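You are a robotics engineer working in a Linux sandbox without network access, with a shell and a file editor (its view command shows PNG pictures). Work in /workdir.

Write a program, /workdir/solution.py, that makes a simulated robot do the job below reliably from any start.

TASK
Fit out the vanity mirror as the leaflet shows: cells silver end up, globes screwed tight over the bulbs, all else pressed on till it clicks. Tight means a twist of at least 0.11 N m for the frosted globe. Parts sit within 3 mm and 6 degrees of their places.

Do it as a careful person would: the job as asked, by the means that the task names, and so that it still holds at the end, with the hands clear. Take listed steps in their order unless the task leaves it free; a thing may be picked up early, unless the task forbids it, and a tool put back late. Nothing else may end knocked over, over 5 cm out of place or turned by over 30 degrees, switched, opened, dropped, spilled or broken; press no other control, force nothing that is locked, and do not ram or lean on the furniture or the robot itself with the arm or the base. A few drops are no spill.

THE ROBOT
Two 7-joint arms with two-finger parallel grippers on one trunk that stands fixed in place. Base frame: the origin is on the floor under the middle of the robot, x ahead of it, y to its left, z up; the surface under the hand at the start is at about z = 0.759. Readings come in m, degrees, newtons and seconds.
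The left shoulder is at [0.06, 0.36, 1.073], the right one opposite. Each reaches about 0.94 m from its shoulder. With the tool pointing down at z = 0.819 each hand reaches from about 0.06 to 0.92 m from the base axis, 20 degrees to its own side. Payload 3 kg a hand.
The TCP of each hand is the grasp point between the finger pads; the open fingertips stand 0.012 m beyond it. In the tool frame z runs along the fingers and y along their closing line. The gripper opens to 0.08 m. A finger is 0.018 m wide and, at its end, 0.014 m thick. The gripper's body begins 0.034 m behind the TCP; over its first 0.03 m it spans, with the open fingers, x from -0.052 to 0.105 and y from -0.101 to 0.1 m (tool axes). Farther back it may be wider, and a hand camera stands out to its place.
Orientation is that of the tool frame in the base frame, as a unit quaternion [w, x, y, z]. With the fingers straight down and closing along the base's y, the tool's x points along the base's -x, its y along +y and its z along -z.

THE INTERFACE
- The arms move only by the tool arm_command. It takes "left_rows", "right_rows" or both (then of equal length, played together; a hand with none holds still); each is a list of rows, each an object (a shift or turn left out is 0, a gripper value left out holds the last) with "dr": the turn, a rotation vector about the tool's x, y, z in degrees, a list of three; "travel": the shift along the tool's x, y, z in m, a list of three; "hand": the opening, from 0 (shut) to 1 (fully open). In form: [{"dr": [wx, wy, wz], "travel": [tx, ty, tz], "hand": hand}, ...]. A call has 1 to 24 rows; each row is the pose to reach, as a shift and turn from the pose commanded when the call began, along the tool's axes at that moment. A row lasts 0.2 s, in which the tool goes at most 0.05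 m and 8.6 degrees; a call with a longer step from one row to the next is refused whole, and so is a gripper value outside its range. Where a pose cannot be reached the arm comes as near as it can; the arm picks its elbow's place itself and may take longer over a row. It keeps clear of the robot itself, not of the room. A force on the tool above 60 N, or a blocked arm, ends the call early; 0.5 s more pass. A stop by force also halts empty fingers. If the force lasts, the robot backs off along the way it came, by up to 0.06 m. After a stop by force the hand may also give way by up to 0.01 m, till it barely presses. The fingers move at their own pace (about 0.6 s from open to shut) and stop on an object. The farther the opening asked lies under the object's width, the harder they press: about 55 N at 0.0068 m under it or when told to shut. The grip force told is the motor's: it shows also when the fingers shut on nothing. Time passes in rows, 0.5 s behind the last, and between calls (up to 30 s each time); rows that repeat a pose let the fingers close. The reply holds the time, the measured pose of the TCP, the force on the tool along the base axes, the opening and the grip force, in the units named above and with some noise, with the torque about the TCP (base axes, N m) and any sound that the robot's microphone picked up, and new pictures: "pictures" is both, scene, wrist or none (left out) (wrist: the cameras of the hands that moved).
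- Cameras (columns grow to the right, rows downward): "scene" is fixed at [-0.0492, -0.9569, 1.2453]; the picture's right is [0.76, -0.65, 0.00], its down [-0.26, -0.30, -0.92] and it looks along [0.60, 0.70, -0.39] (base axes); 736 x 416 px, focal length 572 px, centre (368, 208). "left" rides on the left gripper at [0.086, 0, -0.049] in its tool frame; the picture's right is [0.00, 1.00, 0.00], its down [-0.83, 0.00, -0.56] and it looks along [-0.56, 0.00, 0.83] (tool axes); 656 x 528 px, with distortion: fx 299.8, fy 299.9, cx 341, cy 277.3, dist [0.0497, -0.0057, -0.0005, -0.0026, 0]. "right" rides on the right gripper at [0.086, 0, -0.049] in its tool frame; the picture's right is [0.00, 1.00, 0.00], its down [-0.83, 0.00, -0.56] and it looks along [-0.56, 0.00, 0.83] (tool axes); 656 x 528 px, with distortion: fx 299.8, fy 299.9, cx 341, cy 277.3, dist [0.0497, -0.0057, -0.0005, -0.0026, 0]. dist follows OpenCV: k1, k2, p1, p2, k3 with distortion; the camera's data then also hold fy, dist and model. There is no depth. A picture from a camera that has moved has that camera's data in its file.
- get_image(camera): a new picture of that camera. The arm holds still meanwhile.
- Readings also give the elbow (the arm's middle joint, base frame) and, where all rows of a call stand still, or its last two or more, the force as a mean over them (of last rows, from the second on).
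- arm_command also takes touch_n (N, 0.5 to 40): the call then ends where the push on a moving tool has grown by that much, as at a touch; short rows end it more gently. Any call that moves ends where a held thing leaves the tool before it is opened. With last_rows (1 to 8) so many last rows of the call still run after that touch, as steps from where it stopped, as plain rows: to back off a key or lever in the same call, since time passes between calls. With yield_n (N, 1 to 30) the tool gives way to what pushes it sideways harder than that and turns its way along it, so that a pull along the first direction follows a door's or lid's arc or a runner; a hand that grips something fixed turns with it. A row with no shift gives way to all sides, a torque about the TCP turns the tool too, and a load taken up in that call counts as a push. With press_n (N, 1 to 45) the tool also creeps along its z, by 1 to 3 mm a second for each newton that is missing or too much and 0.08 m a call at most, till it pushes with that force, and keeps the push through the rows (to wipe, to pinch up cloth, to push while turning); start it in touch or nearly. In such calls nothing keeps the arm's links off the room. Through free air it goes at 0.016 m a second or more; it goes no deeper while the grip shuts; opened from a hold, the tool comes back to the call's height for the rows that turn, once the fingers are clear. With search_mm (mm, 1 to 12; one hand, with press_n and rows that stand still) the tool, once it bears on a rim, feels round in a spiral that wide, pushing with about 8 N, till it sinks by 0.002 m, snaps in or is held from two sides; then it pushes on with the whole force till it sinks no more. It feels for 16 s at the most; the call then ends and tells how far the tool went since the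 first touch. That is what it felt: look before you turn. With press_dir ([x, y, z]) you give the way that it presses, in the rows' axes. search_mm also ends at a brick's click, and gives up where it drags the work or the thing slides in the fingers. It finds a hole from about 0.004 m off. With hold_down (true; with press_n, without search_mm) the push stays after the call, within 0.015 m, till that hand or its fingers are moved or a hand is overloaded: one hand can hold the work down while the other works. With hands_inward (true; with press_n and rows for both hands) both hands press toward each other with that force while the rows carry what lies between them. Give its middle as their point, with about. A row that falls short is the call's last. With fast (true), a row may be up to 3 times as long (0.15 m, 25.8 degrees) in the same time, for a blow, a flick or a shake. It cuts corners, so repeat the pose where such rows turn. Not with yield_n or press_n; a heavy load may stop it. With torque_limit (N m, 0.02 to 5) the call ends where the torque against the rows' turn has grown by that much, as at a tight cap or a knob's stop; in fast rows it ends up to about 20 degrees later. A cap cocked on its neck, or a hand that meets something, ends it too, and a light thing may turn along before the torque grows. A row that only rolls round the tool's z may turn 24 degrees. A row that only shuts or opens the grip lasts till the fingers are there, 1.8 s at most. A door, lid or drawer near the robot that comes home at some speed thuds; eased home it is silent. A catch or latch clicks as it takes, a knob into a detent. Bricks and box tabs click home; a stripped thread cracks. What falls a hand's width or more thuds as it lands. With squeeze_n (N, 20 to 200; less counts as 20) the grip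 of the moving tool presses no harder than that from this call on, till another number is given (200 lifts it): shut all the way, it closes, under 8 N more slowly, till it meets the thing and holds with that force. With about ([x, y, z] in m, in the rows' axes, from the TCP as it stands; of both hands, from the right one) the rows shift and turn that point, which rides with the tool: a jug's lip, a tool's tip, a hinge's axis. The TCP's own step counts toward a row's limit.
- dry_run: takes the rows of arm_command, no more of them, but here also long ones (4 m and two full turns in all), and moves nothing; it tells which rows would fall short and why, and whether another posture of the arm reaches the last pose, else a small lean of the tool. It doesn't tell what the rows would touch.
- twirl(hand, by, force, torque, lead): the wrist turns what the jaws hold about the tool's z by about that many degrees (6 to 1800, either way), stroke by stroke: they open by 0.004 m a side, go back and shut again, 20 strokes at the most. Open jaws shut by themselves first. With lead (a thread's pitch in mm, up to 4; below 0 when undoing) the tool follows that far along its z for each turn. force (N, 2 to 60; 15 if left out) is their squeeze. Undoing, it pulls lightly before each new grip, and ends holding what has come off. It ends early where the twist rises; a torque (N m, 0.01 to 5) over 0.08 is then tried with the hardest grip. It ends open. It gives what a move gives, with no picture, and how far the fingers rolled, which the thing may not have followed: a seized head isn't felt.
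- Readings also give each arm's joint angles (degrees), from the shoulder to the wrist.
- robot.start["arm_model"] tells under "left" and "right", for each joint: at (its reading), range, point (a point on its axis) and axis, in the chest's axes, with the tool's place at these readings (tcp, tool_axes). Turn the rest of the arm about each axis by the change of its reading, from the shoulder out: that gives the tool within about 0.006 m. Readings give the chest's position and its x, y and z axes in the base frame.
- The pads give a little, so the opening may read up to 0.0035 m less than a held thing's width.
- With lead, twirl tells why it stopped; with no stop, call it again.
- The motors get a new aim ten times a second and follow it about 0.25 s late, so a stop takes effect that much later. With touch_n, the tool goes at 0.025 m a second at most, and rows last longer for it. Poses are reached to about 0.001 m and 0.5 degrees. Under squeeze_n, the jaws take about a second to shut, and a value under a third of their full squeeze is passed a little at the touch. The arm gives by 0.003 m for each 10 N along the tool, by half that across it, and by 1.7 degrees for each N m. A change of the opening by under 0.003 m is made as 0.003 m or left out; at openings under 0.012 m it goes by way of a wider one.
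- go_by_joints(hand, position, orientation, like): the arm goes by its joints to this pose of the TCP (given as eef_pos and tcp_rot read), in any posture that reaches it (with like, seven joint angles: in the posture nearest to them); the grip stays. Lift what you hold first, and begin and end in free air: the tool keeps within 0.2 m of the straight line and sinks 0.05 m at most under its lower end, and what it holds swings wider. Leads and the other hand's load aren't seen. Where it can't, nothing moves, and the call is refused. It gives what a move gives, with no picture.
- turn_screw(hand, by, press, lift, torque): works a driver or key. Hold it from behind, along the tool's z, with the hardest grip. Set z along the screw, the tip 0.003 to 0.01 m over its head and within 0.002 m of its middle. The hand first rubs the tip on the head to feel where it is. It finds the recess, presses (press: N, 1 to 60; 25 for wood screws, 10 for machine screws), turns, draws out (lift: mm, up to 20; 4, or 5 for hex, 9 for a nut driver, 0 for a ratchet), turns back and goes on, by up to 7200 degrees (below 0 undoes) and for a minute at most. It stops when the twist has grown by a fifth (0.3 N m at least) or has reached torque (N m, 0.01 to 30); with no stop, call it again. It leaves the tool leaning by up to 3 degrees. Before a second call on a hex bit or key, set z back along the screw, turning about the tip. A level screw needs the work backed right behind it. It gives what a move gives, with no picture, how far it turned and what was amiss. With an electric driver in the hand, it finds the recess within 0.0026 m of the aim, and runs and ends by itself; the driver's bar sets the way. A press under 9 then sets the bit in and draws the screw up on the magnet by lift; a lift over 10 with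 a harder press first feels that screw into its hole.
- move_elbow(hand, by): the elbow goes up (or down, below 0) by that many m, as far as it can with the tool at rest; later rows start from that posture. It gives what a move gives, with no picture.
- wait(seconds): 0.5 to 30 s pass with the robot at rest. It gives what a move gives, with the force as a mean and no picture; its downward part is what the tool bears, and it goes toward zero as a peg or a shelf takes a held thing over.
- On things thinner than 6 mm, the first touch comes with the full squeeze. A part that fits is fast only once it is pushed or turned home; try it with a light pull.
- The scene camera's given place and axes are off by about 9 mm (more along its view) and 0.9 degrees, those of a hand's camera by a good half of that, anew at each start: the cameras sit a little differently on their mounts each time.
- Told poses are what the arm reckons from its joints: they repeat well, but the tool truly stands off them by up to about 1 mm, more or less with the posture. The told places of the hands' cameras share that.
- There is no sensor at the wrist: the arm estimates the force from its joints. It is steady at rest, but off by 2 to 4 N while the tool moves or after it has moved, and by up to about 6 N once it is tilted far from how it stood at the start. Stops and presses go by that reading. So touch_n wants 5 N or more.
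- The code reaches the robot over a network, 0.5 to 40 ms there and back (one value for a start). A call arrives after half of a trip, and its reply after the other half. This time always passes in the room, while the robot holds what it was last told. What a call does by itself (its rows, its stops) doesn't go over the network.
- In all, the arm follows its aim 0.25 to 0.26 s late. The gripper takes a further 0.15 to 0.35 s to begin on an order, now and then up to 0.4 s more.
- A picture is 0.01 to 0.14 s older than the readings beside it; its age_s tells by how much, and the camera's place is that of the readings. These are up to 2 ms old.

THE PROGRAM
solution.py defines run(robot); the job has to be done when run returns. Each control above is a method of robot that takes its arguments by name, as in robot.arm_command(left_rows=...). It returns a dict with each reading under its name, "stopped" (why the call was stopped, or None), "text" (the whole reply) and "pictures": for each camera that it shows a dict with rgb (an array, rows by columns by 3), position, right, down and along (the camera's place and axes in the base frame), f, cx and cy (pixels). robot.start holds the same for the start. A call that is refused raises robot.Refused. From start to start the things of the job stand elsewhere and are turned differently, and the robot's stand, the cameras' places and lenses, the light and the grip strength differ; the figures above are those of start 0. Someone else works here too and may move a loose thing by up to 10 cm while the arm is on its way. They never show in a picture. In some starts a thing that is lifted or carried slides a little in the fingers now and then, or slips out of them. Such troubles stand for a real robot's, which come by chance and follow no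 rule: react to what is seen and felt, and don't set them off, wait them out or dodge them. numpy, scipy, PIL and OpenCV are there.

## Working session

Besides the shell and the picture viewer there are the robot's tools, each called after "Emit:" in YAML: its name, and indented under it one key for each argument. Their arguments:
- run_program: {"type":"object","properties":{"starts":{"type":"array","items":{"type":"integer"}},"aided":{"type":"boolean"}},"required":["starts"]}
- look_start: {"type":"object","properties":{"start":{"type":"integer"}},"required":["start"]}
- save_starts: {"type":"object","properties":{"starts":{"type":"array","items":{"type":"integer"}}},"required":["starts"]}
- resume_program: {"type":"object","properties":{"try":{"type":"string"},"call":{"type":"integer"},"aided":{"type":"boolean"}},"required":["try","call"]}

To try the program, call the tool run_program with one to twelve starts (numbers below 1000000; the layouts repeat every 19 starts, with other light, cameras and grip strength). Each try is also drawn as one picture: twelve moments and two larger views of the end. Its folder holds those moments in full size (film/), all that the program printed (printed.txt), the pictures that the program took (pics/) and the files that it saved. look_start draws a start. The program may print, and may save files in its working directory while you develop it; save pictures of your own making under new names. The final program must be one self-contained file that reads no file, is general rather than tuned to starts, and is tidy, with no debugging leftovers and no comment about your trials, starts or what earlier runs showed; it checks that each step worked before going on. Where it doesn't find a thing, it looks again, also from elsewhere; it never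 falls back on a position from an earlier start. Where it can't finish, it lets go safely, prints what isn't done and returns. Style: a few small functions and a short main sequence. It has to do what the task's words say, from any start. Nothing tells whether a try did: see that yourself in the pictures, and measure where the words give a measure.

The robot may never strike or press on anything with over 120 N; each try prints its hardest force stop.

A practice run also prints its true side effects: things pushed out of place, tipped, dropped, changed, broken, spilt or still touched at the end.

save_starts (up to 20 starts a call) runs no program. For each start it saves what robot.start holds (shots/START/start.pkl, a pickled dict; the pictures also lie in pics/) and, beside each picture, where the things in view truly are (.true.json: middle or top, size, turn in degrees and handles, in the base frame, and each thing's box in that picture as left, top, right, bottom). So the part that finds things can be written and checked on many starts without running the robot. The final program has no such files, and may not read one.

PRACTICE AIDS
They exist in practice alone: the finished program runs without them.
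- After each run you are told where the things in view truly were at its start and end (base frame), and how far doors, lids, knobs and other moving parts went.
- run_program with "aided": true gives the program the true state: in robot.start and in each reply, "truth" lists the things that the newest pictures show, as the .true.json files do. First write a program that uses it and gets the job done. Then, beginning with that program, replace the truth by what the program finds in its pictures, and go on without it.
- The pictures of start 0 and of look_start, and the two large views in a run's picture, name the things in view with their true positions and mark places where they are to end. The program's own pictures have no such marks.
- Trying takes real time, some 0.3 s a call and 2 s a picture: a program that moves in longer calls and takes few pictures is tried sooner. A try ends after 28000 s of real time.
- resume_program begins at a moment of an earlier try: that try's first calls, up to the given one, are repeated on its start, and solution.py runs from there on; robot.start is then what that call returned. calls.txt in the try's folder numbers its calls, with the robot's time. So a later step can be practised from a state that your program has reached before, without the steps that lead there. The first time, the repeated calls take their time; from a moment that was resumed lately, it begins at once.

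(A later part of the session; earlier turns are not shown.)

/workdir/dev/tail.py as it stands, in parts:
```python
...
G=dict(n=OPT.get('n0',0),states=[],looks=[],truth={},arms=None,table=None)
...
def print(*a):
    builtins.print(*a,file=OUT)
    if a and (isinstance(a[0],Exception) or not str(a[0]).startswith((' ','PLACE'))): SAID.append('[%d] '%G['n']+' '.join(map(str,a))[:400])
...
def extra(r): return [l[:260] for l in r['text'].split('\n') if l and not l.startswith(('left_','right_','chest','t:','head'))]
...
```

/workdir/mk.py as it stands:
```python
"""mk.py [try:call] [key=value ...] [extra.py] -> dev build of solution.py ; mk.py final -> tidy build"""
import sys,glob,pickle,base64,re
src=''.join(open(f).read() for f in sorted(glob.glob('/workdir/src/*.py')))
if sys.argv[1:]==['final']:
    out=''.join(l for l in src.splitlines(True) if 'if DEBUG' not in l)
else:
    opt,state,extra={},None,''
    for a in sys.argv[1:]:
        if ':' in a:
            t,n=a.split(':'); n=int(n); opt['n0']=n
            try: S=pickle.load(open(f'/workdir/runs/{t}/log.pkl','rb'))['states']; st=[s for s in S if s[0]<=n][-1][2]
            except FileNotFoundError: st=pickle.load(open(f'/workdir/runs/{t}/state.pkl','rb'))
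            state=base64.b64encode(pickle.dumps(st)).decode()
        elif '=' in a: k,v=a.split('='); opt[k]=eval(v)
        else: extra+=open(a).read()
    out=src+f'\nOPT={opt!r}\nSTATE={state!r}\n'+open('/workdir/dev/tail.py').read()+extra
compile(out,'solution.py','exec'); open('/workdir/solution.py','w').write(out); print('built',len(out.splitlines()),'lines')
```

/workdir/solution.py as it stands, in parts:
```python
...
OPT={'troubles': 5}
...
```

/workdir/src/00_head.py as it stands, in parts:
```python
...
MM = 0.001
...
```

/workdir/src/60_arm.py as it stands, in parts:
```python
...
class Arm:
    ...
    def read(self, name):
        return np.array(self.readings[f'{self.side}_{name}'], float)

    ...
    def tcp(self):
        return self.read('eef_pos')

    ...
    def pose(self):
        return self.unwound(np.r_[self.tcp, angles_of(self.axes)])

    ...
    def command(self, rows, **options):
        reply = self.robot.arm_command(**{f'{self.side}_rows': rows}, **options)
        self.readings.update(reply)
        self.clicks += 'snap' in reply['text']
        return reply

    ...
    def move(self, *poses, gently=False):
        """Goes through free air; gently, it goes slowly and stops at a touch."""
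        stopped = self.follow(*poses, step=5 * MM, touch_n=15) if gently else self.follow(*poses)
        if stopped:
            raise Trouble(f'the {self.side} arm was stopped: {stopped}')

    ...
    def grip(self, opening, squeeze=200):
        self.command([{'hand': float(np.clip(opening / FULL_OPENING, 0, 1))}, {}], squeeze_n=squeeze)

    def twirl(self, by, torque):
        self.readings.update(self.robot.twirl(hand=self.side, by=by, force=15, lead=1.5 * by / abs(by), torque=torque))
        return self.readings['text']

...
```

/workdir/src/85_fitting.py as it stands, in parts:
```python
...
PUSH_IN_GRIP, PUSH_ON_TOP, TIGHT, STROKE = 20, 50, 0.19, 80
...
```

Emit:
run_program:
  starts: [41,45,49,50,51,52,53,54]

```text
start 41: the program ran to its end; ended at 2536 s after 1139 calls; force stops 0; side effects: none; picture: runs/027_start41/film.png
truly, at the start (base frame, m): vanity mirror frame middle [0.487, 0.065, 0.782], turned -103.0 degrees; battery cell middle [0.676, 0.441, 0.792], turned 157.0 degrees; battery cell middle [0.655, 0.332, 0.792], turned 31.0 degrees; small bulb middle [0.556, -0.153, 0.768], turned 167.0 degrees; small bulb middle [0.488, 0.288, 0.773], turned 92.0 degrees; small bulb middle [0.503, -0.395, 0.768], turned -111.0 degrees; small bulb middle [0.505, 0.357, 0.773], turned 47.0 degrees; small bulb middle [0.375, -0.101, 0.768], turned -173.0 degrees; frosted globe middle [0.599, 0.451, 0.786], turned -105.0 degrees; frosted globe middle [0.443, -0.179, 0.786], turned -103.0 degrees; frosted globe middle [0.578, 0.373, 0.786], turned -105.0 degrees; frosted globe middle [0.515, -0.192, 0.786], turned 99.0 degrees; frosted globe middle [0.557, 0.296, 0.786], turned -105.0 degrees; frosted globe middle [0.406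, -0.335, 0.786], turned -103.0 degrees; battery cover middle [0.617, 0.28, 0.779], turned -105.0 degrees; dimmer knob middle [0.371, -0.215, 0.775], turned -50.0 degrees
truly, at the end (base frame, m): vanity mirror frame middle [0.486, 0.065, 0.782], turned -104.0 degrees; frosted globe middle [0.429, 0.121, 0.807], turned 94.0 degrees; frosted globe middle [0.582, 0.164, 0.807], turned 117.0 degrees; frosted globe middle [0.448, 0.197, 0.807], turned 86.0 degrees; frosted globe middle [0.411, 0.045, 0.807], turned 2.0 degrees; frosted globe middle [0.545, 0.012, 0.807], turned 36.0 degrees; frosted globe middle [0.563, 0.088, 0.807], turned 119.0 degrees; battery cover middle [0.455, -0.064, 0.808], turned -103.0 degrees; dimmer knob middle [0.468, -0.012, 0.793], turned -10.0 degrees; magnifying mirror middle [0.505, 0.142, 0.792], turned -34.0 degrees; vanity mirror leaflet middle [0.349, -0.608, 0.895], turned -103.0 degrees; right bulb tray middle [0.432, -0.257, 0.769], turned -103.0 degrees; water beaker middle [0.524, -0.564, 0.807], turned -103.0 degrees; bangle middle [0.57, -0.456, 0.765], turned -13.0 degrees; wig middle [0.517, -0.783, 0.943], turned 47.0 degrees
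truly, parts that move: brush washer button slides from 0 (shut) to 4 (open) mm: -0 at the start, -0 to -0 on the way, -0 at the end; hair clip drawer slides from 0 (shut) to 343 (open) mm: 0 at the start, 0 to 0 on the way, 0 at the end; brush washer disc turns from 0 (shut) to 360 (open) degrees: 0 at the start, 0 to 0 on the way, 0 at the end; pencil drawer slides from 0 (shut) to 343 (open) mm: 0 at the start, 0 to 0 on the way, 0 at the end; compact drawer slides from 0 (shut) to 343 (open) mm: 0 at the start, 0 to 0 on the way, 0 at the end
[14] calibrated left [   496.7    104.8    795.4 -13271.1] 0.8216630196936543 [ 0.4 -2.2  1.1 -1.4 -2.3  4.3] | [38] calibrated right [   497.1    105.     795.4 -13544.2] 0.8223259152907394 [ 0.1 -3.3  7.8 -1.4  5.1  2.9] | [653] the fingers did not shut on the bulb | [741] the fingers did not shut on the bulb | [1139] END fitted 17 calls 1139 looks 184

start 45: the program ran to its end; ended at 2160 s after 981 calls; force stops 0; side effects: none; picture: runs/027_start45/film.png
truly, at the start (base frame, m): vanity mirror frame middle [0.567, 0.286, 0.787], turned -89.0 degrees; battery cell middle [0.537, 0.746, 0.792], turned -59.0 degrees; battery cell middle [0.624, 0.632, 0.797], turned 71.0 degrees; small bulb middle [0.494, 0.645, 0.779], turned 18.0 degrees; small bulb middle [0.532, 0.019, 0.779], turned -67.0 degrees; small bulb middle [0.541, 0.478, 0.779], turned -77.0 degrees; small bulb middle [0.653, -0.105, 0.779], turned -23.0 degrees; small bulb middle [0.64, 0.577, 0.779], turned -57.0 degrees; small bulb middle [0.484, 0.077, 0.774], turned 150.0 degrees; frosted globe middle [0.55, 0.671, 0.792], turned -81.0 degrees; frosted globe middle [0.58, 0.068, 0.792], turned -87.0 degrees; frosted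 globe middle [0.562, 0.592, 0.792], turned -81.0 degrees; frosted globe middle [0.583, -0.011, 0.792], turned -87.0 degrees; frosted globe middle [0.574, 0.513, 0.792], turned -81.0 degrees; frosted globe middle [0.587, -0.091, 0.792], turned -87.0 degrees; battery cover middle [0.636, 0.523, 0.784], turned -81.0 degrees
truly, at the end (base frame, m): vanity mirror frame middle [0.567, 0.285, 0.787], turned -90.0 degrees; frosted globe middle [0.497, 0.404, 0.812], turned 100.0 degrees; frosted globe middle [0.498, 0.326, 0.812], turned 164.0 degrees; frosted globe middle [0.635, 0.405, 0.812], turned 82.0 degrees; frosted globe middle [0.636, 0.327, 0.812], turned 126.0 degrees; frosted globe middle [0.636, 0.249, 0.812], turned 159.0 degrees; frosted globe middle [0.498, 0.248, 0.812], turned -160.0 degrees; battery cover middle [0.568, 0.153, 0.813], turned -89.0 degrees; dimmer knob middle [0.568, 0.206, 0.799], turned -128.0 degrees; magnifying mirror middle [0.567, 0.365, 0.798], turned -8.0 degrees; vanity mirror leaflet middle [0.606, -0.366, 0.9], turned -87.0 degrees
[15] calibrated left [566.4 326.6 799.7 800.4] 0.8493449781659389 [ 0.   1.5 -7.6  5.  -2.5 -4.2] | [39] calibrated right [566.8 327.1 800.5 760.7] 0.84 [ 0.3  1.8 -2.1  4.3  0.6  6.7] | [123] slid cover | [523] the left arm was stopped: stopped in row 14 (left hand): the held thing left the tool; the commanded pose is now the measured one | [524] the bulb slipped out of the fingers | [959] slid globe | [981] END fitted 17 calls 981 looks 147

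start 49: the program ran to its end; ended at 2112 s after 949 calls; force stops 0; side effects: none; picture: runs/027_start49/film.png
truly, at the start (base frame, m): vanity mirror frame middle [0.612, 0.205, 0.778], turned -95.0 degrees; battery cell middle [0.707, 0.571, 0.789], turned -96.0 degrees; battery cell middle [0.701, 0.512, 0.789], turned -96.0 degrees; small bulb middle [0.714, 0.621, 0.77], turned -1.0 degrees; small bulb middle [0.519, 0.006, 0.77], turned -19.0 degrees; small bulb middle [0.715, 0.477, 0.77], turned 132.0 degrees; small bulb middle [0.695, 0.006, 0.765], turned -91.0 degrees; small bulb middle [0.602, 0.379, 0.765], turned 136.0 degrees; small bulb middle [0.693, -0.066, 0.765], turned -95.0 degrees; frosted globe middle [0.649, 0.608, 0.783], turned -96.0 degrees; frosted globe middle [0.571, -0.017, 0.783], turned -92.0 degrees; frosted globe middle [0.641, 0.528, 0.783], turned -96.0 degrees; frosted globe middle [0.569, -0.097, 0.783], turned -92.0 degrees; frosted globe middle [0.632, 0.448, 0.783], turned -96.0 degrees; frosted globe middle [0.566, -0.177, 0.783], turned -92.0 degrees; battery cover middle [0.694, 0.442, 0.775], turned -96.0 degrees
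truly, at the end (base frame, m): vanity mirror frame middle [0.612, 0.205, 0.778], turned -95.0 degrees; frosted globe middle [0.554, 0.329, 0.803], turned 86.0 degrees; frosted globe middle [0.678, 0.162, 0.803], turned 179.0 degrees; frosted globe middle [0.692, 0.317, 0.803], turned 77.0 degrees; frosted globe middle [0.547, 0.252, 0.803], turned 169.0 degrees; frosted globe middle [0.54, 0.174, 0.803], turned 138.0 degrees; frosted globe middle [0.685, 0.239, 0.803], turned 121.0 degrees; battery cover middle [0.601, 0.073, 0.805], turned -95.0 degrees; dimmer knob middle [0.605, 0.126, 0.79], turned -112.0 degrees; magnifying mirror middle [0.62, 0.284, 0.789], turned -142.0 degrees; vanity mirror leaflet middle [0.526, -0.461, 0.891], turned -96.0 degrees
[14] calibrated left [  615.2   246.1   791.9 -4867.5] 0.8004373974849645 [-2.3  1.1  0.1  3.8 -3.  -6.8] | [38] calibrated right [  615.5   246.    791.6 -4984. ] 0.8510938602681722 [-0.5  1.3 -1.5 -5.4  1.6 -2.2] | [529] the left arm was stopped: it fell short | [949] END fitted 17 calls 949 looks 158

start 50: the program ran to its end; ended at 2181 s after 974 calls; force stops 0; side effects: none; picture: runs/027_start50/film.png
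truly, at the start (base frame, m): vanity mirror frame middle [0.535, 0.058, 0.789], turned -96.0 degrees; battery cell middle [0.643, 0.422, 0.799], turned -96.0 degrees; battery cell middle [0.637, 0.362, 0.799], turned -96.0 degrees; small bulb middle [0.588, -0.136, 0.78], turned -132.0 degrees; small bulb middle [0.608, 0.237, 0.775], turned -166.0 degrees; small bulb middle [0.686, 0.39, 0.775], turned 76.0 degrees; small bulb middle [0.418, -0.231, 0.775], turned 61.0 degrees; frosted globe middle [0.584, 0.458, 0.793], turned -96.0 degrees; frosted globe middle [0.521, -0.159, 0.793], turned -96.0 degrees; frosted globe middle [0.576, 0.378, 0.793], turned -96.0 degrees; frosted globe middle [0.513, -0.238, 0.793], turned -96.0 degrees; frosted globe middle [0.466, 0.307, 0.788], turned 174.0 degrees; frosted globe middle [0.505, -0.318, 0.793], turned -96.0 degrees; battery cover middle [0.63, 0.293, 0.786], turned -96.0 degrees; dimmer knob middle [0.626, -0.232, 0.777], turned 91.0 degrees; magnifying mirror middle [0.571, -0.284, 0.782], turned -96.0 degrees
truly, at the end (base frame, m): vanity mirror frame middle [0.534, 0.058, 0.789], turned -96.0 degrees; frosted globe middle [0.479, 0.184, 0.813], turned 86.0 degrees; frosted globe middle [0.599, 0.014, 0.813], turned -164.0 degrees; frosted globe middle [0.607, 0.092, 0.813], turned 57.0 degrees; frosted globe middle [0.616, 0.169, 0.813], turned 135.0 degrees; frosted globe middle [0.47, 0.107, 0.813], turned -17.0 degrees; frosted globe middle [0.462, 0.029, 0.813], turned -176.0 degrees; battery cover middle [0.52, -0.073, 0.815], turned -96.0 degrees; dimmer knob middle [0.526, -0.02, 0.8], turned 11.0 degrees; magnifying mirror middle [0.543, 0.138, 0.799], turned -180.0 degrees; vanity mirror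 leaflet middle [0.481, -0.597, 0.901], turned -95.0 degrees
truly, parts that move: pencil drawer slides from 0 (shut) to 343 (open) mm: 0 at the start, 0 to 0 on the way, 0 at the end; brush washer button slides from 0 (shut) to 4 (open) mm: -0 at the start, -0 to -0 on the way, -0 at the end; hair clip drawer slides from 0 (shut) to 343 (open) mm: 0 at the start, 0 to 0 on the way, 0 at the end; brush washer disc turns from 0 (shut) to 360 (open) degrees: 0 at the start, 0 to 0 on the way, 0 at the end
[14] calibrated left [  539.5    98.8   802.  -6249.3] 0.8657736468015309 [ -0.7  -4.  -12.    3.4  -9.4  -0. ] | [38] calibrated right [  539.7    99.    801.5 -6233.1] 0.8281471004243282 [-1.7  3.7  1.4 -1.4  4.5 -0.2] | [173] slid magnifying mirror | [723] the globe is not where it was seen | [974] END fitted 17 calls 974 looks 157

start 51: the program ran to its end; ended at 2138 s after 984 calls; force stops 0; side effects: none; picture: runs/027_start51/film.png
truly, at the start (base frame, m): vanity mirror frame middle [0.596, 0.185, 0.776], turned -87.0 degrees; battery cell middle [0.681, 0.572, 0.787], turned 38.0 degrees; battery cell middle [0.672, 0.486, 0.787], turned -90.0 degrees; small bulb middle [0.719, 0.533, 0.763], turned -6.0 degrees; small bulb middle [0.513, -0.005, 0.763], turned 64.0 degrees; small bulb middle [0.516, 0.475, 0.763], turned 72.0 degrees; small bulb middle [0.514, -0.142, 0.763], turned 70.0 degrees; small bulb middle [0.558, 0.416, 0.777], turned -90.0 degrees; small bulb middle [0.686, -0.008, 0.768], turned 69.0 degrees; frosted globe middle [0.61, 0.576, 0.781], turned -90.0 degrees; frosted globe middle [0.614, -0.033, 0.781], turned -89.0 degrees; frosted globe middle [0.61, 0.496, 0.781], turned -90.0 degrees;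 frosted globe middle [0.615, -0.113, 0.781], turned -89.0 degrees; frosted globe middle [0.61, 0.416, 0.781], turned -90.0 degrees; frosted globe middle [0.616, -0.193, 0.781], turned -89.0 degrees; battery cover middle [0.672, 0.416, 0.773], turned -90.0 degrees
truly, at the end (base frame, m): vanity mirror frame middle [0.596, 0.185, 0.776], turned -87.0 degrees; frosted globe middle [0.525, 0.222, 0.801], turned 101.0 degrees; frosted globe middle [0.521, 0.3, 0.801], turned 163.0 degrees; frosted globe middle [0.667, 0.152, 0.801], turned 131.0 degrees; frosted globe middle [0.529, 0.145, 0.801], turned -169.0 degrees; frosted globe middle [0.663, 0.229, 0.801], turned 69.0 degrees; frosted globe middle [0.659, 0.307, 0.801], turned 141.0 degrees; battery cover middle [0.603, 0.053, 0.803], turned -87.0 degrees; dimmer knob middle [0.6, 0.106, 0.788], turned -119.0 degrees; magnifying mirror middle [0.592, 0.265, 0.787], turned -169.0 degrees; vanity mirror leaflet middle [0.606, -0.474, 0.889], turned -89.0 degrees
truly, parts that move: brush washer button slides from 0 (shut) to 4 (open) mm: -0 at the start, -0 to -0 on the way, -0 at the end; brush washer disc turns from 0 (shut) to 360 (open) degrees: 0 at the start, 0 to 0 on the way, 0 at the end; pencil drawer slides from 0 (shut) to 343 (open) mm: 0 at the start, 0 to 0 on the way, 0 at the end
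[14] calibrated left [ 593.8  226.4  789.6 2682.1] 0.8504774897680764 [ -2.7   1.3 -15.1   7.5  -3.7  -1.7] | [38] calibrated right [ 594.3  226.2  790.  2686.7] 0.8070050035739814 [-1.2  2.   0.   2.8 -1.6 11.3] | [984] END fitted 17 calls 984 looks 141

start 52: the program ran to its end; ended at 2033 s after 892 calls; force stops 0; side effects: none; picture: runs/027_start52/film.png
truly, at the start (base frame, m): vanity mirror frame middle [0.64, 0.173, 0.789], turned -92.0 degrees; battery cell middle [0.711, 0.539, 0.799], turned -89.0 degrees; battery cell middle [0.712, 0.479, 0.799], turned -89.0 degrees; small bulb middle [0.595, 0.594, 0.781], turned -85.0 degrees; small bulb middle [0.532, -0.154, 0.775], turned 67.0 degrees; small bulb middle [0.593, 0.429, 0.78], turned -132.0 degrees; small bulb middle [0.698, -0.131, 0.78], turned 165.0 degrees; small bulb middle [0.545, 0.387, 0.775], turned -87.0 degrees; small bulb middle [0.589, -0.19, 0.78], turned -15.0 degrees; frosted globe middle [0.649, 0.568, 0.794], turned -89.0 degrees; frosted globe middle [0.535, -0.026, 0.789], turned 12.0 degrees; frosted globe middle [0.65, 0.488, 0.794], turned -89.0 degrees; frosted globe middle [0.638, -0.143, 0.794], turned -88.0 degrees; frosted globe middle [0.651, 0.408, 0.794], turned -89.0 degrees; frosted globe middle [0.641, -0.223, 0.794], turned -88.0 degrees; battery cover middle [0.713, 0.409, 0.786], turned -89.0 degrees
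truly, at the end (base frame, m): vanity mirror frame middle [0.64, 0.173, 0.789], turned -92.0 degrees; frosted globe middle [0.575, 0.294, 0.814], turned 104.0 degrees; frosted globe middle [0.573, 0.216, 0.814], turned -155.0 degrees; frosted globe middle [0.71, 0.212, 0.814], turned 65.0 degrees; frosted globe middle [0.708, 0.134, 0.814], turned -165.0 degrees; frosted globe middle [0.713, 0.29, 0.814], turned 94.0 degrees; frosted globe middle [0.57, 0.138, 0.814], turned -156.0 degrees; battery cover middle [0.636, 0.041, 0.815], turned -92.0 degrees; dimmer knob middle [0.637, 0.094, 0.801], turned -8.0 degrees; magnifying mirror middle [0.643, 0.253, 0.799], turned -49.0 degrees; vanity mirror leaflet middle [0.626, -0.5, 0.902], turned -91.0 degrees
[14] calibrated left [  641.2   213.8   802.3 -1832.7] 0.8465738465738466 [-0.4 -3.2 -8.7  4.4 -6.6  7.7] | [38] calibrated right [  641.8   214.2   802.3 -1987.6] 0.7758070237672934 [ 6.5 -1.3  6.1 -0.4  2.4 -0.8] | [258] the bulb is not where it was seen | [892] END fitted 17 calls 892 looks 149

start 53: the program ran to its end; ended at 2165 s after 1001 calls; force stops 0; side effects: none; picture: runs/027_start53/film.png
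truly, at the start (base frame, m): vanity mirror frame middle [0.601, 0.11, 0.781], turned -91.0 degrees; battery cell middle [0.659, 0.47, 0.791], turned -91.0 degrees; battery cell middle [0.658, 0.41, 0.791], turned -91.0 degrees; small bulb middle [0.669, 0.509, 0.773], turned -156.0 degrees; small bulb middle [0.654, -0.083, 0.773], turned -23.0 degrees; small bulb middle [0.71, 0.425, 0.768], turned -117.0 degrees; small bulb middle [0.562, -0.226, 0.773], turned 108.0 degrees; small bulb middle [0.674, 0.286, 0.768], turned 75.0 degrees; small bulb middle [0.563, -0.291, 0.773], turned 17.0 degrees; frosted globe middle [0.498, 0.505, 0.781], turned -1.0 degrees; frosted globe middle [0.626, -0.11, 0.786], turned -96.0 degrees; frosted globe middle [0.596, 0.42, 0.786], turned -91.0 degrees; frosted globe middle [0.618, -0.19, 0.786], turned -96.0 degrees; frosted globe middle [0.595, 0.34, 0.786], turned -91.0 degrees; frosted globe middle [0.61, -0.269, 0.786], turned -96.0 degrees; battery cover middle [0.657, 0.34, 0.778], turned -91.0 degrees
truly, at the end (base frame, m): vanity mirror frame middle [0.561, 0.099, 0.781], turned -135.0 degrees; frosted globe middle [0.541, 0.176, 0.806], turned 131.0 degrees; frosted globe middle [0.584, 0.024, 0.806], turned 144.0 degrees; frosted globe middle [0.639, 0.079, 0.806], turned 29.0 degrees; frosted globe middle [0.694, 0.135, 0.806], turned 83.0 degrees; frosted globe middle [0.596, 0.232, 0.806], turned 82.0 degrees; frosted globe middle [0.486, 0.121, 0.806], turned 132.0 degrees; battery cover middle [0.468, 0.004, 0.807], turned -134.0 degrees; dimmer knob middle [0.506, 0.042, 0.793], turned 108.0 degrees; magnifying mirror middle [0.618, 0.155, 0.792], turned 134.0 degrees; vanity mirror leaflet middle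 [0.593, -0.555, 0.894], turned -91.0 degrees
truly, parts that move: brush washer button slides from 0 (shut) to 4 (open) mm: -0 at the start, -0 to -0 on the way, -0 at the end; brush washer disc turns from 0 (shut) to 360 (open) degrees: 0 at the start, 0 to 0 on the way, 0 at the end; hair clip drawer slides from 0 (shut) to 343 (open) mm: 0 at the start, 0 to 0 on the way, 0 at the end
[14] calibrated left [ 601.3  151.2  794.8 -535.1] 0.8370755750273823 [ 0.6 -2.1 -8.  -4.7  0.3 17.3] | [38] calibrated right [ 601.7  151.2  795.  -606.1] 0.7900105522335561 [ 4.5  4.7  0.9  2.1 -2.  -4.5] | [1001] END fitted 17 calls 1001 looks 144

start 54: the program ran to its end; ended at 2372 s after 1050 calls; force stops 0; side effects: none; picture: runs/027_start54/film.png
truly, at the start (base frame, m): vanity mirror frame middle [0.531, 0.274, 0.787], turned -90.0 degrees; battery cell middle [0.58, 0.671, 0.798], turned 102.0 degrees; battery cell middle [0.586, 0.582, 0.798], turned -87.0 degrees; small bulb middle [0.596, 0.703, 0.779], turned 86.0 degrees; small bulb middle [0.461, -0.135, 0.774], turned -98.0 degrees; small bulb middle [0.419, 0.566, 0.774], turned 48.0 degrees; small bulb middle [0.503, -0.078, 0.779], turned -80.0 degrees; small bulb middle [0.571, 0.481, 0.779], turned -89.0 degrees; small bulb middle [0.623, -0.008, 0.779], turned -169.0 degrees; frosted globe middle [0.458, 0.644, 0.792], turned 59.0 degrees; frosted globe middle [0.567, 0.052, 0.792], turned -89.0 degrees; frosted globe middle [0.523, 0.589, 0.792], turned -87.0 degrees; frosted globe middle [0.568, -0.028, 0.792], turned -89.0 degrees; frosted globe middle [0.527, 0.509, 0.792], turned -87.0 degrees; frosted globe middle [0.57, -0.108, 0.792], turned -89.0 degrees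; battery cover middle [0.589, 0.512, 0.784], turned -87.0 degrees
truly, at the end (base frame, m): vanity mirror frame middle [0.53, 0.275, 0.787], turned -90.0 degrees; frosted globe middle [0.598, 0.394, 0.812], turned 130.0 degrees; frosted globe middle [0.461, 0.316, 0.812], turned 173.0 degrees; frosted globe middle [0.599, 0.316, 0.812], turned 166.0 degrees; frosted globe middle [0.46, 0.394, 0.812], turned 164.0 degrees; frosted globe middle [0.599, 0.238, 0.812], turned 124.0 degrees; frosted globe middle [0.461, 0.238, 0.812], turned -167.0 degrees; battery cover middle [0.531, 0.142, 0.814], turned -89.0 degrees; dimmer knob middle [0.53, 0.196, 0.799], turned -9.0 degrees; magnifying mirror middle [0.53, 0.355, 0.798], turned -179.0 degrees; vanity mirror leaflet middle [0.556, -0.387, 0.9], turned -85.0 degrees
truly, parts that move: brush washer button slides from 0 (shut) to 4 (open) mm: -0 at the start, -0 to -0 on the way, -0 at the end; brush washer disc turns from 0 (shut) to 360 (open) degrees: 0 at the start, 0 to 0 on the way, 0 at the end; second black hair claw jaw turns from 0 (shut) to 40 (open) degrees: -0 at the start, -0 to -0 on the way, -0 at the end; hair clip drawer slides from 0 (shut) to 343 (open) mm: 51.7 at the start, 51.7 to 51.7 on the way, 51.7 at the end; pencil drawer slides from 0 (shut) to 343 (open) mm: 0 at the start, 0 to 0 on the way, 0 at the end
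[15] calibrated left [531.1 315.7 801.  367.3] 0.8510928961748634 [ -3.8   0.1 -19.8  -7.5   1.1  -7.8] | [39] calibrated right [529.9 315.7 797.3 836.9] 0.7429388630675724 [ -4.2  -2.4  10.5  -3.5   4.1 -10. ] | [795] the globe is not where it was seen | [972] no globe can be taken | [1050] END fitted 17 calls 1050 looks 176
```

```bash
cd /workdir && sed -n '/PLACE 11/,$p' runs/027_start53/log.txt | grep -v "mark$\|in hand\|short" | cut -c1-220; grep -h screwed runs/027_start*/log.txt | awk '{printf "%d ", $2} NR%6==0{print ""}'
```

```text
PLACE 11 globe (69, 78) t 1377.8
 move left globe upright [  22.4 -340.2   -8.9] worth 8.5 fit
  pick left globe shift [-0.7  0.6  0.5] turn 0.0 merit 0.86 grasp [270.    0.    0.   37.8  12.    5.5] lift 11.6
  aim yaw -50 [602.  150.6 794.6] -0.80 share 0.60
  lowered 0 0 to -4.2
  screwed 557.8909666634997
  foot -5.8 [-0.4  0.2 -0.6]
  seen [ 0.1 -0.1 -1. ] merit 0.86
PLACE 12 globe (69, 0) t 1513.6
 move left globe upright [-18.8 265.8  -9.4] worth 8.5 fit
  pick left globe shift [-0.3  0.3  0.8] turn 0.0 merit 0.91 grasp [320.    0.    0.   37.8  12.    5.5] lift 11.1
  aim yaw -60 [595.9 153.4 794.8] -4.01 share 0.61
  lowered 0 0 to -4.4
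  screwed 555.6949982846479
  foot -6.5 [ 1.8 -0.2  2. ]
  seen [-0.5  0.2 -1. ] merit 0.80
PLACE 13 globe (69, -78) t 1630.0
 move left globe upright [  99.1 -259.4   -8.9] worth 8.5 fit
  pick left globe shift [ 0.1 -0.8  0.3] turn 0.0 merit 0.83 grasp [280.    0.    0.   37.8  12.    5.5] lift 11.5
  aim yaw 10 [598.2 165.9 794.6] -14.86 share 0.66
  lowered 0 0 to -4.4
  screwed 498.81598183428514
  foot -6.0 [ 2.4 -0.5 -0.3]
  seen [-0.1  0.1 -0.1] merit 0.86
PLACE 14 globe (-69, 78) t 1746.1
 move left globe upright [-49.3 167.3  -9. ] worth 8.5 fit
  pick left globe shift [-0.2  1.6  0.6] turn 0.0 merit 0.88 grasp [310.    0.    0.   37.8  12.    5.5] lift 11.2
  aim yaw -30 [599.2 165.9 794.8] -15.42 share 0.56
  lowered 0 0 to -4.6
  screwed 498.87308625795526
  foot -6.3 [-0.6  0.3  0.7]
  seen [ 0.1  0.3 -0.4] merit 0.78
PLACE 15 globe (-69, 0) t 1861.6
 move left globe upright [-189.2  299.2  -13.5] worth 8.5 fit
  pick left globe shift [-0.3  0.   0.7] turn 0.0 merit 0.91 grasp [ 0.   0.   0.  37.8 12.   5.5] lift 11.3
  aim yaw -20 [598.4 165.4 794.9] -15.81 share 0.56
  lowered 0 0 to -4.3
  screwed 565.0128122196412
  foot -6.1 [-1.7  0.4 -0.4]
  seen [-0.1  0.3 -0.1] merit 0.82
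PLACE 16 globe (-69, -78) t 1986.4
 move left globe upright [ 256.5 -323.9   -8.2] worth 4.8 carry
  pick left globe shift [-1.1  0.6  0.4] turn 0.0 merit 0.81 grasp [300.  -15.    0.   37.8  12.    4.8] lift 11.6
 move left globe upright [ 216.5 -262.6   -7.7] worth 8.5 fit
  pick left globe shift [-0.3 -1.1 -0.1] turn -0.0 merit 0.88 grasp [270.    0.    0.   37.8  12.    5.5] lift 12.0
  aim yaw -0 [588.6 143.4 794.5] -35.34 share 0.61
  lowered 0 0 to 0.5
  lowered 1.2 180 to -4.1
  screwed 559.07991740756
  foot -6.0 [ 1.5 -1.4  0.5]
  seen [ 0.2  0.1 -0.3] merit 0.84
END fitted 17 calls 1001 looks 144
552 498 498 498 499 549 
499 498 554 498 498 548 
555 498 548 497 547 498 
497 498 498 498 543 497 
509 561 550 559 559 509 
548 499 497 499 497 499 
557 555 498 498 565 559 
631 498 498 499 499 500 
```

View /workdir/runs/027_start53/film.png

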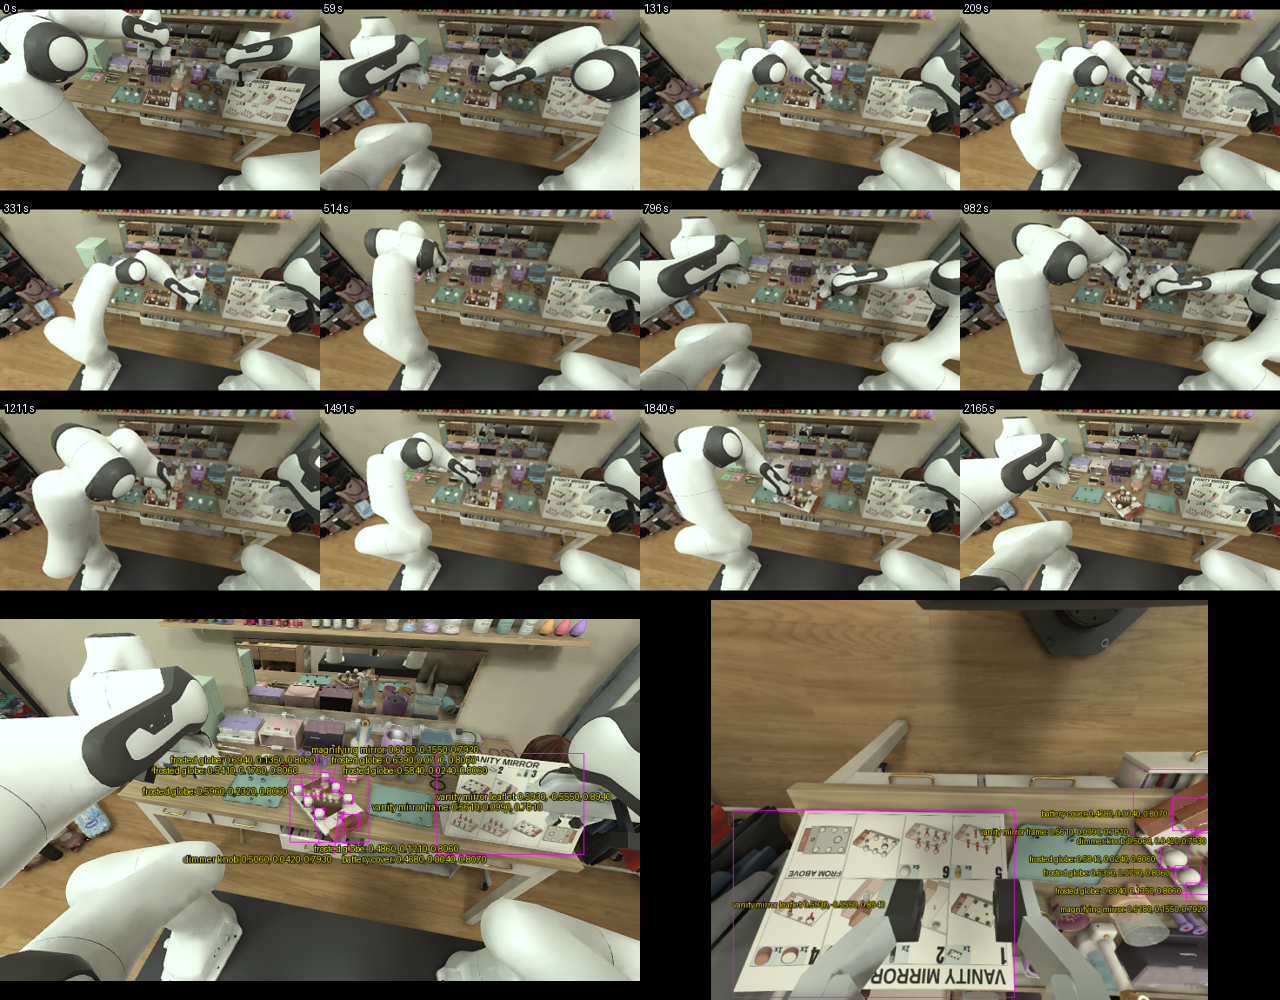

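```bash
cd /workdir && grep -A2 "PLACE 12\|PLACE 15" runs/027_start53/log.txt | grep mark; cat > dev/x21.py <<'E'
def screw(arm):
    start=arm.pose; P=builtins.print
    for stroke in range(10):
        t0=arm.readings['t']; txt=arm.twirl(STROKE,OPT['tq'])
        print('  tw',stroke,'%.1f'%(start[3]-arm.pose[3]),'dz %.1f'%((arm.tcp[2]-start[2])/MM),'dt %.1f'%(arm.readings['t']-t0),extra(arm.readings))
        arm.move(np.r_[start[:2], start[2] - 0.3 * MM * min(stroke + 1, 6), start[3:]])
        if 'rose' in txt: break
    def show(tag): print('  ',tag,'%.1f'%(start[3]-arm.pose[3]),arm.tcp/MM,arm.read('contact_force'),arm.read('wrist_torque')*1000,arm.opening)
    show('open'); arm.grip(0); show('shut')
    arm.command([{'travel':[0,0,.004]}]*3); show('down')
    for i in range(22):
        arm.command([{'dr':[0,0,1.5]}]*2); show('turn')
        if abs(arm.read('wrist_torque')[2])>0.3: break
    print('  ',arm.readings['text'])
    arm.readings.update(arm.robot.wait(seconds=2)); show('wait')
    arm.command([{'travel':[0,0,-.004],'dr':[0,0,-1]}]*3); show('up')
    arm.grip(0.05); show('open')
E
N=$(grep -A2 "PLACE 12" runs/027_start53/log.txt | grep mark | tr -dc 0-9); python mk.py 027_start53:$N upto=13 troubles=0 tq=0.06 dev/x21.py; echo $N
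```

```text
    [811] mark
    [907] mark
built 1619 lines
811
```

Emit:
resume_program:
  try: "027_start53"
  call: 811

```text
start 53: the program ran to its end; ended at 1656 s after 54 calls; force stops 0; side effects: none; picture: runs/028_start53/film.png
truly, at the start (base frame, m): vanity mirror frame middle [0.601, 0.11, 0.781], turned -91.0 degrees; battery cell middle [0.659, 0.47, 0.791], turned -91.0 degrees; battery cell middle [0.658, 0.41, 0.791], turned -91.0 degrees; small bulb middle [0.669, 0.509, 0.773], turned -156.0 degrees; small bulb middle [0.654, -0.083, 0.773], turned -23.0 degrees; small bulb middle [0.71, 0.425, 0.768], turned -117.0 degrees; small bulb middle [0.562, -0.226, 0.773], turned 108.0 degrees; small bulb middle [0.674, 0.286, 0.768], turned 75.0 degrees; small bulb middle [0.563, -0.291, 0.773], turned 17.0 degrees; frosted globe middle [0.498, 0.505, 0.781], turned -1.0 degrees; frosted globe middle [0.626, -0.11, 0.786], turned -96.0 degrees; frosted globe middle [0.596, 0.42, 0.786], turned -91.0 degrees; frosted globe middle [0.618, -0.19, 0.786], turned -96.0 degrees; frosted globe middle [0.595, 0.34, 0.786], turned -91.0 degrees; frosted globe middle [0.61, -0.269, 0.786], turned -96.0 degrees; battery cover middle [0.657, 0.34, 0.778], turned -91.0 degrees
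truly, at the end (base frame, m): vanity mirror frame middle [0.593, 0.114, 0.781], turned -94.0 degrees; small bulb middle [0.521, 0.081, 0.8], turned -21.0 degrees; small bulb middle [0.531, 0.237, 0.8], turned -74.0 degrees; small bulb middle [0.526, 0.159, 0.8], turned -63.0 degrees; small bulb middle [0.659, 0.072, 0.8], turned -84.0 degrees; frosted globe middle [0.498, 0.505, 0.781], turned -1.0 degrees; frosted globe middle [0.627, -0.111, 0.786], turned -97.0 degrees; frosted globe middle [0.664, 0.15, 0.806], turned 70.0 degrees; frosted globe middle [0.669, 0.228, 0.806], turned 124.0 degrees; frosted globe middle [0.595, 0.34, 0.786], turned -91.0 degrees; frosted globe middle [0.61, -0.269, 0.786], turned -96.0 degrees; battery cover middle [0.584, -0.019, 0.807], turned -93.0 degrees; dimmer knob middle [0.588, 0.035, 0.793], turned 149.0 degrees; magnifying mirror middle [0.598, 0.193, 0.792], turned 175.0 degrees; vanity mirror leaflet middle [0.593, -0.555, 0.894], turned -91.0 degrees
[865] END fitted 13 calls 865 looks 5
```

```bash
cd /workdir && cut -c1-330 runs/028_start53/log.txt
```

```text
  LOOSE [('glo', 0.92, 49, -261), ('glo', 0.88, 44, -421), ('glo', 0.88, -14, 186), ('glo', 0.86, -19, 266), ('glo', 0.86, -123, 343)]
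PLACE 12 globe (69, 0) t 1513.6
 move left globe upright [-18.8 265.8  -9.4] worth 8.5 fit
    [811] mark
  pick left globe shift [-0.3  0.2  0.7] turn 0.0 merit 0.90 grasp [320.    0.    0.   37.8  12.    5.5] lift 11.1
   short 0.4
  in hand [ 0.1 -0.2  0.4] [0.8 0.1] merit 0.89
  aim yaw -60 [595.8 153.4 794.8] -3.96 share 0.60
  in hand [ 0.2 -0.2  0.2] [-0.1  0.1] merit 0.91
  lowered 0 0 to -4.5
  tw 0 80.3 dz -0.5 dt 6.8 ['fingers rolled: 80.0', 'strokes: 2']
  tw 1 79.9 dz -0.8 dt 9.7 ['fingers rolled: 80.0', 'strokes: 2']
  tw 2 80.3 dz -0.8 dt 8.0 ['fingers rolled: 80.0', 'strokes: 2']
  tw 3 79.8 dz -1.0 dt 8.3 ['fingers rolled: 80.0', 'strokes: 2']
  tw 4 79.8 dz -2.1 dt 9.2 ['fingers rolled: 80.0', 'strokes: 2']
  tw 5 80.2 dz -1.8 dt 8.0 ['fingers rolled: 80.0', 'strokes: 2']
  tw 6 2.9 dz -2.2 dt 16.5 ['fingers rolled: 42.0', 'strokes: 2', 'stopped: the twist at the wrist rose to the torque asked for']
   open 0.1 [664.3 149.6 813.1] [ 1.1  0.4 -1.2] [-50.   0. -40.] 0.0562
   shut 0.2 [664.3 149.6 813. ] [ 0.2  0.1 -0.9] [ -30.  -90. -100.] 0.0363
   down 0.1 [664.3 149.6 813.1] [-3.   1.4  7.4] [ 10. -20. -60.] 0.0363
   turn 1.2 [664.3 149.6 813.1] [-3.   0.5  8.3] [130.  50.  40.] 0.0363
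   turn 2.6 [664.3 149.6 813.1] [-3.8  0.6  8.7] [ 10. -40.  30.] 0.0363
   turn 4.1 [664.3 149.6 813.1] [-3.3 -0.5  5.7] [ 40.  20. 130.] 0.0363
   turn 5.7 [664.3 149.6 813.1] [-3.3 -0.2  7.8] [30. 60. 80.] 0.0363
   turn 7.2 [664.3 149.6 813.1] [-3.9 -0.4  7.3] [ 20. -30.   0.] 0.0359
   turn 8.6 [664.4 149.5 813.1] [-2.8  0.2  7.5] [ 70. -60.  60.] 0.0359
   turn 10.2 [664.4 149.4 813.1] [-2.   2.   9.7] [-90. 120. 120.] 0.0359
   turn 11.9 [664.4 149.4 813.1] [-2.3  0.6  8.7] [ 20.  40. 160.] 0.0359
   turn 13.2 [664.4 149.4 813.1] [-3.2  0.3  8.3] [ 30.  40. 130.] 0.0359
   turn 14.7 [664.5 149.3 813.1] [-3.1 -0.3  9.2] [160.  60. 120.] 0.0359
   turn 16.2 [664.5 149.3 813.1] [-3.2 -0.1  8.9] [ 80. -20.  50.] 0.0359
   turn 17.5 [664.5 149.2 813.1] [-2.8  1.2  8.1] [ -80. -120.  160.] 0.0359
   turn 18.7 [664.6 148.9 813.1] [-1.  -2.6  6.9] [ 40. -20. 380.] 0.0359
   t: 1642.6
left_eef_pos: [0.6646, 0.1489, 0.8131]
left_tcp_rot: [0.0, 0.633, 0.774, 0.001]
left_contact_force: [-1.0, -2.6, 6.9]
left_wrist_torque: [0.04, -0.02, 0.38]
left_grip_width: 0.0359
left_finger_force: 41.6
left_joint angles: [2.4, 38.5, 17.7, 105.7, -17.9, 38.5, -47.9]
left_elbow: [0.3168, 0.3243, 1.2723]
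right_eef_pos: [0.2997, -0.4202, 1.1205]
right_tcp_rot: [0.0, -0.001, 1.0, -0.003]
right_contact_force: [1.6, 0.5, 0.7]
right_wrist_torque: [-0.04, 0.15, -0.13]
right_grip_width: 0.0296
right_finger_force: 0.1
right_joint angles: [-13.4, -60.0, -0.3, 158.5, -0.5, 81.5, -13.6]
right_elbow: [-0.1659, -0.306, 1.302]
left joints allow a turn about the tool's z of: [180.0, -210.0]
chest position: [-0.0003, -0.0004, 1.073]
chest axes: [[1.0, 0.0, 0.0002], [0.0, 1.0, 0.0001], [-0.0002, -0.0001, 1.0]]
head pan, tilt: [10.8, 47.5]
   wait 19.0 [664.6 148.9 813.1] [-0.9 -2.9  7. ] [120. -90. 250.] 0.0355
   up 18.5 [664.6 148.9 813.1] [ 1.7 -3.7  1.1] [ 130.  -90. -150.] 0.0355
   open 18.5 [664.6 149.5 812.9] [ 0.7 -1.5 -0.4] [ 140.  -10. -120.] 0.0496
  foot -6.0 [ 0.  -0.9  0.1]
  seen [ 0.   0.3 -0.5] merit 0.84
    [865] mark
END fitted 13 calls 865 looks 5
```

```bash
cd /workdir && cat > dev/x21.py <<'E'
def screw(arm):
    start=arm.pose; k=len(G['table'].fitted)-11; tq,d,n=OPT['plan'][k]; rolled=0
    for stroke in range(10):
        t0=arm.readings['t']; txt=arm.twirl(STROKE,tq or 0.19); rolled+=arm.readings.get('fingers rolled',0)
        if 'rose' in txt: print('  tw',tq,stroke,'%.1f'%(start[3]-arm.pose[3]),'dz %.1f'%((arm.tcp[2]-start[2])/MM),'dt %.1f'%(arm.readings['t']-t0),extra(arm.readings),rolled)
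        arm.move(np.r_[start[:2], start[2] - 0.3 * MM * min(stroke + 1, 6), start[3:]])
        if 'rose' in txt or (not tq and stroke==5): break
    def sweep(d,n,lim):
        out=[]
        for i in range(n):
            arm.command([{'dr':[0,0,d]}]); arm.readings.update(arm.robot.wait(seconds=2))
            out.append('%.1f:%d'%(start[3]-arm.pose[3],arm.read('wrist_torque')[2]*1000))
            if abs(arm.read('wrist_torque')[2])>lim: break
        print('   ',' '.join(out),arm.read('contact_force'))
    if d<0: arm.move(arm.pose-[0,0,0,50,0,0])
    sweep(d,6,9); arm.grip(0); arm.command([{'travel':[0,0,.007]}]*3); sweep(d,n,0.42)
    arm.command([{'travel':[0,0,-.007]}]*3); arm.grip(0.05)
E
N=$(grep -A2 "PLACE 11" runs/027_start51/log.txt | grep mark | tr -dc 0-9); python mk.py 027_start51:$N upto=14 troubles=0 "plan=[(0,2.5,34),(.19,-1,30),(.19,1,25)]" dev/x21.py; echo $N
```

```text
built 1619 lines
778
```

Emit:
resume_program:
  try: "027_start51"
  call: 778

```text
start 51: the program ran to its end; ended at 2037 s after 270 calls; force stops 0; side effects: none; picture: runs/029_start51/film.png
truly, at the start (base frame, m): vanity mirror frame middle [0.596, 0.185, 0.776], turned -87.0 degrees; battery cell middle [0.681, 0.572, 0.787], turned 38.0 degrees; battery cell middle [0.672, 0.486, 0.787], turned -90.0 degrees; small bulb middle [0.719, 0.533, 0.763], turned -6.0 degrees; small bulb middle [0.513, -0.005, 0.763], turned 64.0 degrees; small bulb middle [0.516, 0.475, 0.763], turned 72.0 degrees; small bulb middle [0.514, -0.142, 0.763], turned 70.0 degrees; small bulb middle [0.558, 0.416, 0.777], turned -90.0 degrees; small bulb middle [0.686, -0.008, 0.768], turned 69.0 degrees; frosted globe middle [0.61, 0.576, 0.781], turned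 -90.0 degrees; frosted globe middle [0.614, -0.033, 0.781], turned -89.0 degrees; frosted globe middle [0.61, 0.496, 0.781], turned -90.0 degrees; frosted globe middle [0.615, -0.113, 0.781], turned -89.0 degrees; frosted globe middle [0.61, 0.416, 0.781], turned -90.0 degrees; frosted globe middle [0.616, -0.193, 0.781], turned -89.0 degrees; battery cover middle [0.672, 0.416, 0.773], turned -90.0 degrees
truly, at the end (base frame, m): vanity mirror frame middle [0.596, 0.185, 0.776], turned -87.0 degrees; frosted globe middle [0.61, 0.576, 0.781], turned -90.0 degrees; frosted globe middle [0.603, -0.057, 0.781], turned -89.0 degrees; frosted globe middle [0.667, 0.151, 0.801], turned 130.0 degrees; frosted globe middle [0.615, -0.113, 0.781], turned -89.0 degrees; frosted globe middle [0.663, 0.229, 0.801], turned 105.0 degrees; frosted globe middle [0.659, 0.307, 0.801], turned 141.0 degrees; battery cover middle [0.602, 0.053, 0.803], turned -87.0 degrees; dimmer knob middle [0.6, 0.106, 0.788], turned -119.0 degrees; magnifying mirror middle [0.592, 0.265, 0.787], turned -169.0 degrees; vanity mirror leaflet middle [0.606, -0.474, 0.889], turned -89.0 degrees
truly, parts that move: brush washer button slides from 0 (shut) to 4 (open) mm: -0 at the start, -0 to -0 on the way, -0 at the end
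[1048] END fitted 14 calls 1048 looks 15
```

```bash
cd /workdir && grep -v "in hand\|mark$\|short\|pick" runs/029_start51/log.txt | cut -c1-700
```

```text
  LOOSE [('glo', 0.88, 5, -340), ('glo', 0.86, 3, -420), ('glo', 0.81, 27, 269), ('glo', 0.79, 24, 189), ('glo', 0.76, 31, 349), ('glo', 1.0, -4, -284)]
PLACE 11 globe (69, 78) t 1419.9
 move left globe upright [   2.9 -420.2   -9.2] worth 8.5 fit
  aim yaw -40 [594.  226.3 789.8] 2.57 share 0.67
  lowered 0 0 to -4.5
    2.1:-40 4.6:70 7.4:10 9.8:0 12.4:140 14.7:40 [-0.7  0.9  1.4]
    17.5:-20 20.0:-30 22.3:-50 24.7:-40 27.4:-110 29.6:90 32.3:110 34.8:90 37.3:100 39.8:-60 42.6:-40 45.0:10 47.4:40 49.6:-100 52.4:-60 55.1:10 57.4:10 59.5:60 61.9:20 64.7:-20 67.4:-110 69.8:90 72.1:150 74.9:130 77.0:430 [-2.9  1.  15.6]
  foot -5.9 [0.2 0.8 0.1]
  seen [ 0.2 -0.1 -0.7] merit 0.82
PLACE 12 globe (69, 0) t 1644.6
 move left globe upright [ 24.5 190.   -8.8] worth 8.5 fit
  aim yaw -60 [593.7 226.  789.8] 2.71 share 0.63
  lowered 0 0 to -4.8
  tw 0.19 6 19.8 dz -1.6 dt 15.8 ['fingers rolled: 42.0', 'strokes: 2', 'stopped: the twist at the wrist rose to the torque asked for'] 522.0
    49.0:40 48.0:90 47.0:20 46.0:-70 45.0:10 44.0:-10 [-0.7 -0.5  2.7]
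    43.2:-80 42.2:-140 41.3:-250 40.4:-180 39.1:-210 38.4:-290 37.1:-260 36.3:-150 35.3:-90 34.3:-120 32.9:-110 32.1:-90 31.3:-90 30.2:-60 28.9:-80 28.1:-50 27.1:-140 26.3:-150 25.1:-190 24.1:-150 23.2:-230 22.1:-150 21.1:-130 20.1:-130 19.1:-30 17.9:-70 16.9:-120 15.9:-110 14.9:-150 14.0:-180 [-7.7 -0.3 15.1]
  foot -6.6 [-0.9 -1.4 -1.5]
  seen [ 0.1  0.2 -0.8] merit 0.94
PLACE 13 globe (69, -78) t 1883.0
 move left globe upright [ 28.7 269.6  -8.6] worth 8.5 fit
  aim yaw 10 [593.7 226.1 789.6] 2.76 share 0.70
  lowered 0 0 to -4.9
  tw 0.19 6 29.6 dz -1.9 dt 17.2 ['fingers rolled: 53.0', 'strokes: 2', 'stopped: the twist at the wrist rose to the torque asked for'] 533.0
    1.0:110 2.1:30 2.9:-10 4.0:0 4.8:-50 5.9:20 [-1.4  0.2  1.2]
    6.3:290 6.9:500 [-8.1  1.7 15.6]
  foot -6.8 [-0.4 -0.1  1.1]
  seen [-0.2  0.  -0.3] merit 0.86
END fitted 14 calls 1048 looks 15
```

```bash
cd /workdir && cat > dev/x21.py <<'E'
def screw(arm):
    start=arm.pose; k=len(G['table'].fitted)-12; rate,more=OPT['plan'][k]; rolled=0
    for stroke in range(10):
        t0=arm.readings['t']; txt=arm.twirl(STROKE,0.08); rolled+=arm.readings.get('fingers rolled',0)
        if 'rose' in txt: print('  tw',stroke,'%.1f'%(start[3]-arm.pose[3]),'dz %.1f'%((arm.tcp[2]-start[2])/MM),'dt %.1f'%(arm.readings['t']-t0),extra(arm.readings),rolled)
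        arm.move(np.r_[start[:2], start[2] - 0.3 * MM * min(stroke + 1, 6), start[3:]])
        if 'rose' in txt: break
    arm.grip(0)
    for i in range(4):
        r=arm.command([{'dr':[0,0,rate*j]} for j in range(24)],torque_limit=0.2,press_n=15)
        print('   ','%.1f'%(start[3]-arm.pose[3]),arm.tcp/MM,arm.read('contact_force'),arm.read('wrist_torque')*1000)
        if r['stopped']: break
    if more:
        arm.command([{'travel':[0,0,.012]}]*3); out=[]
        for i in range(8):
            r=arm.command([{'dr':[0,0,0.8]}]); out.append('%.1f:%d'%(start[3]-arm.pose[3],arm.read('wrist_torque')[2]*1000))
        print('   ',' '.join(out),arm.read('contact_force')); arm.command([{'travel':[0,0,-.012]}]*3)
    arm.grip(0.05)
E
python mk.py 027_start53:811 upto=16 troubles=0 "plan=[(1,0),(.5,0),(1,1),(1,0)]" dev/x21.py
```

```text
built 1620 lines
```

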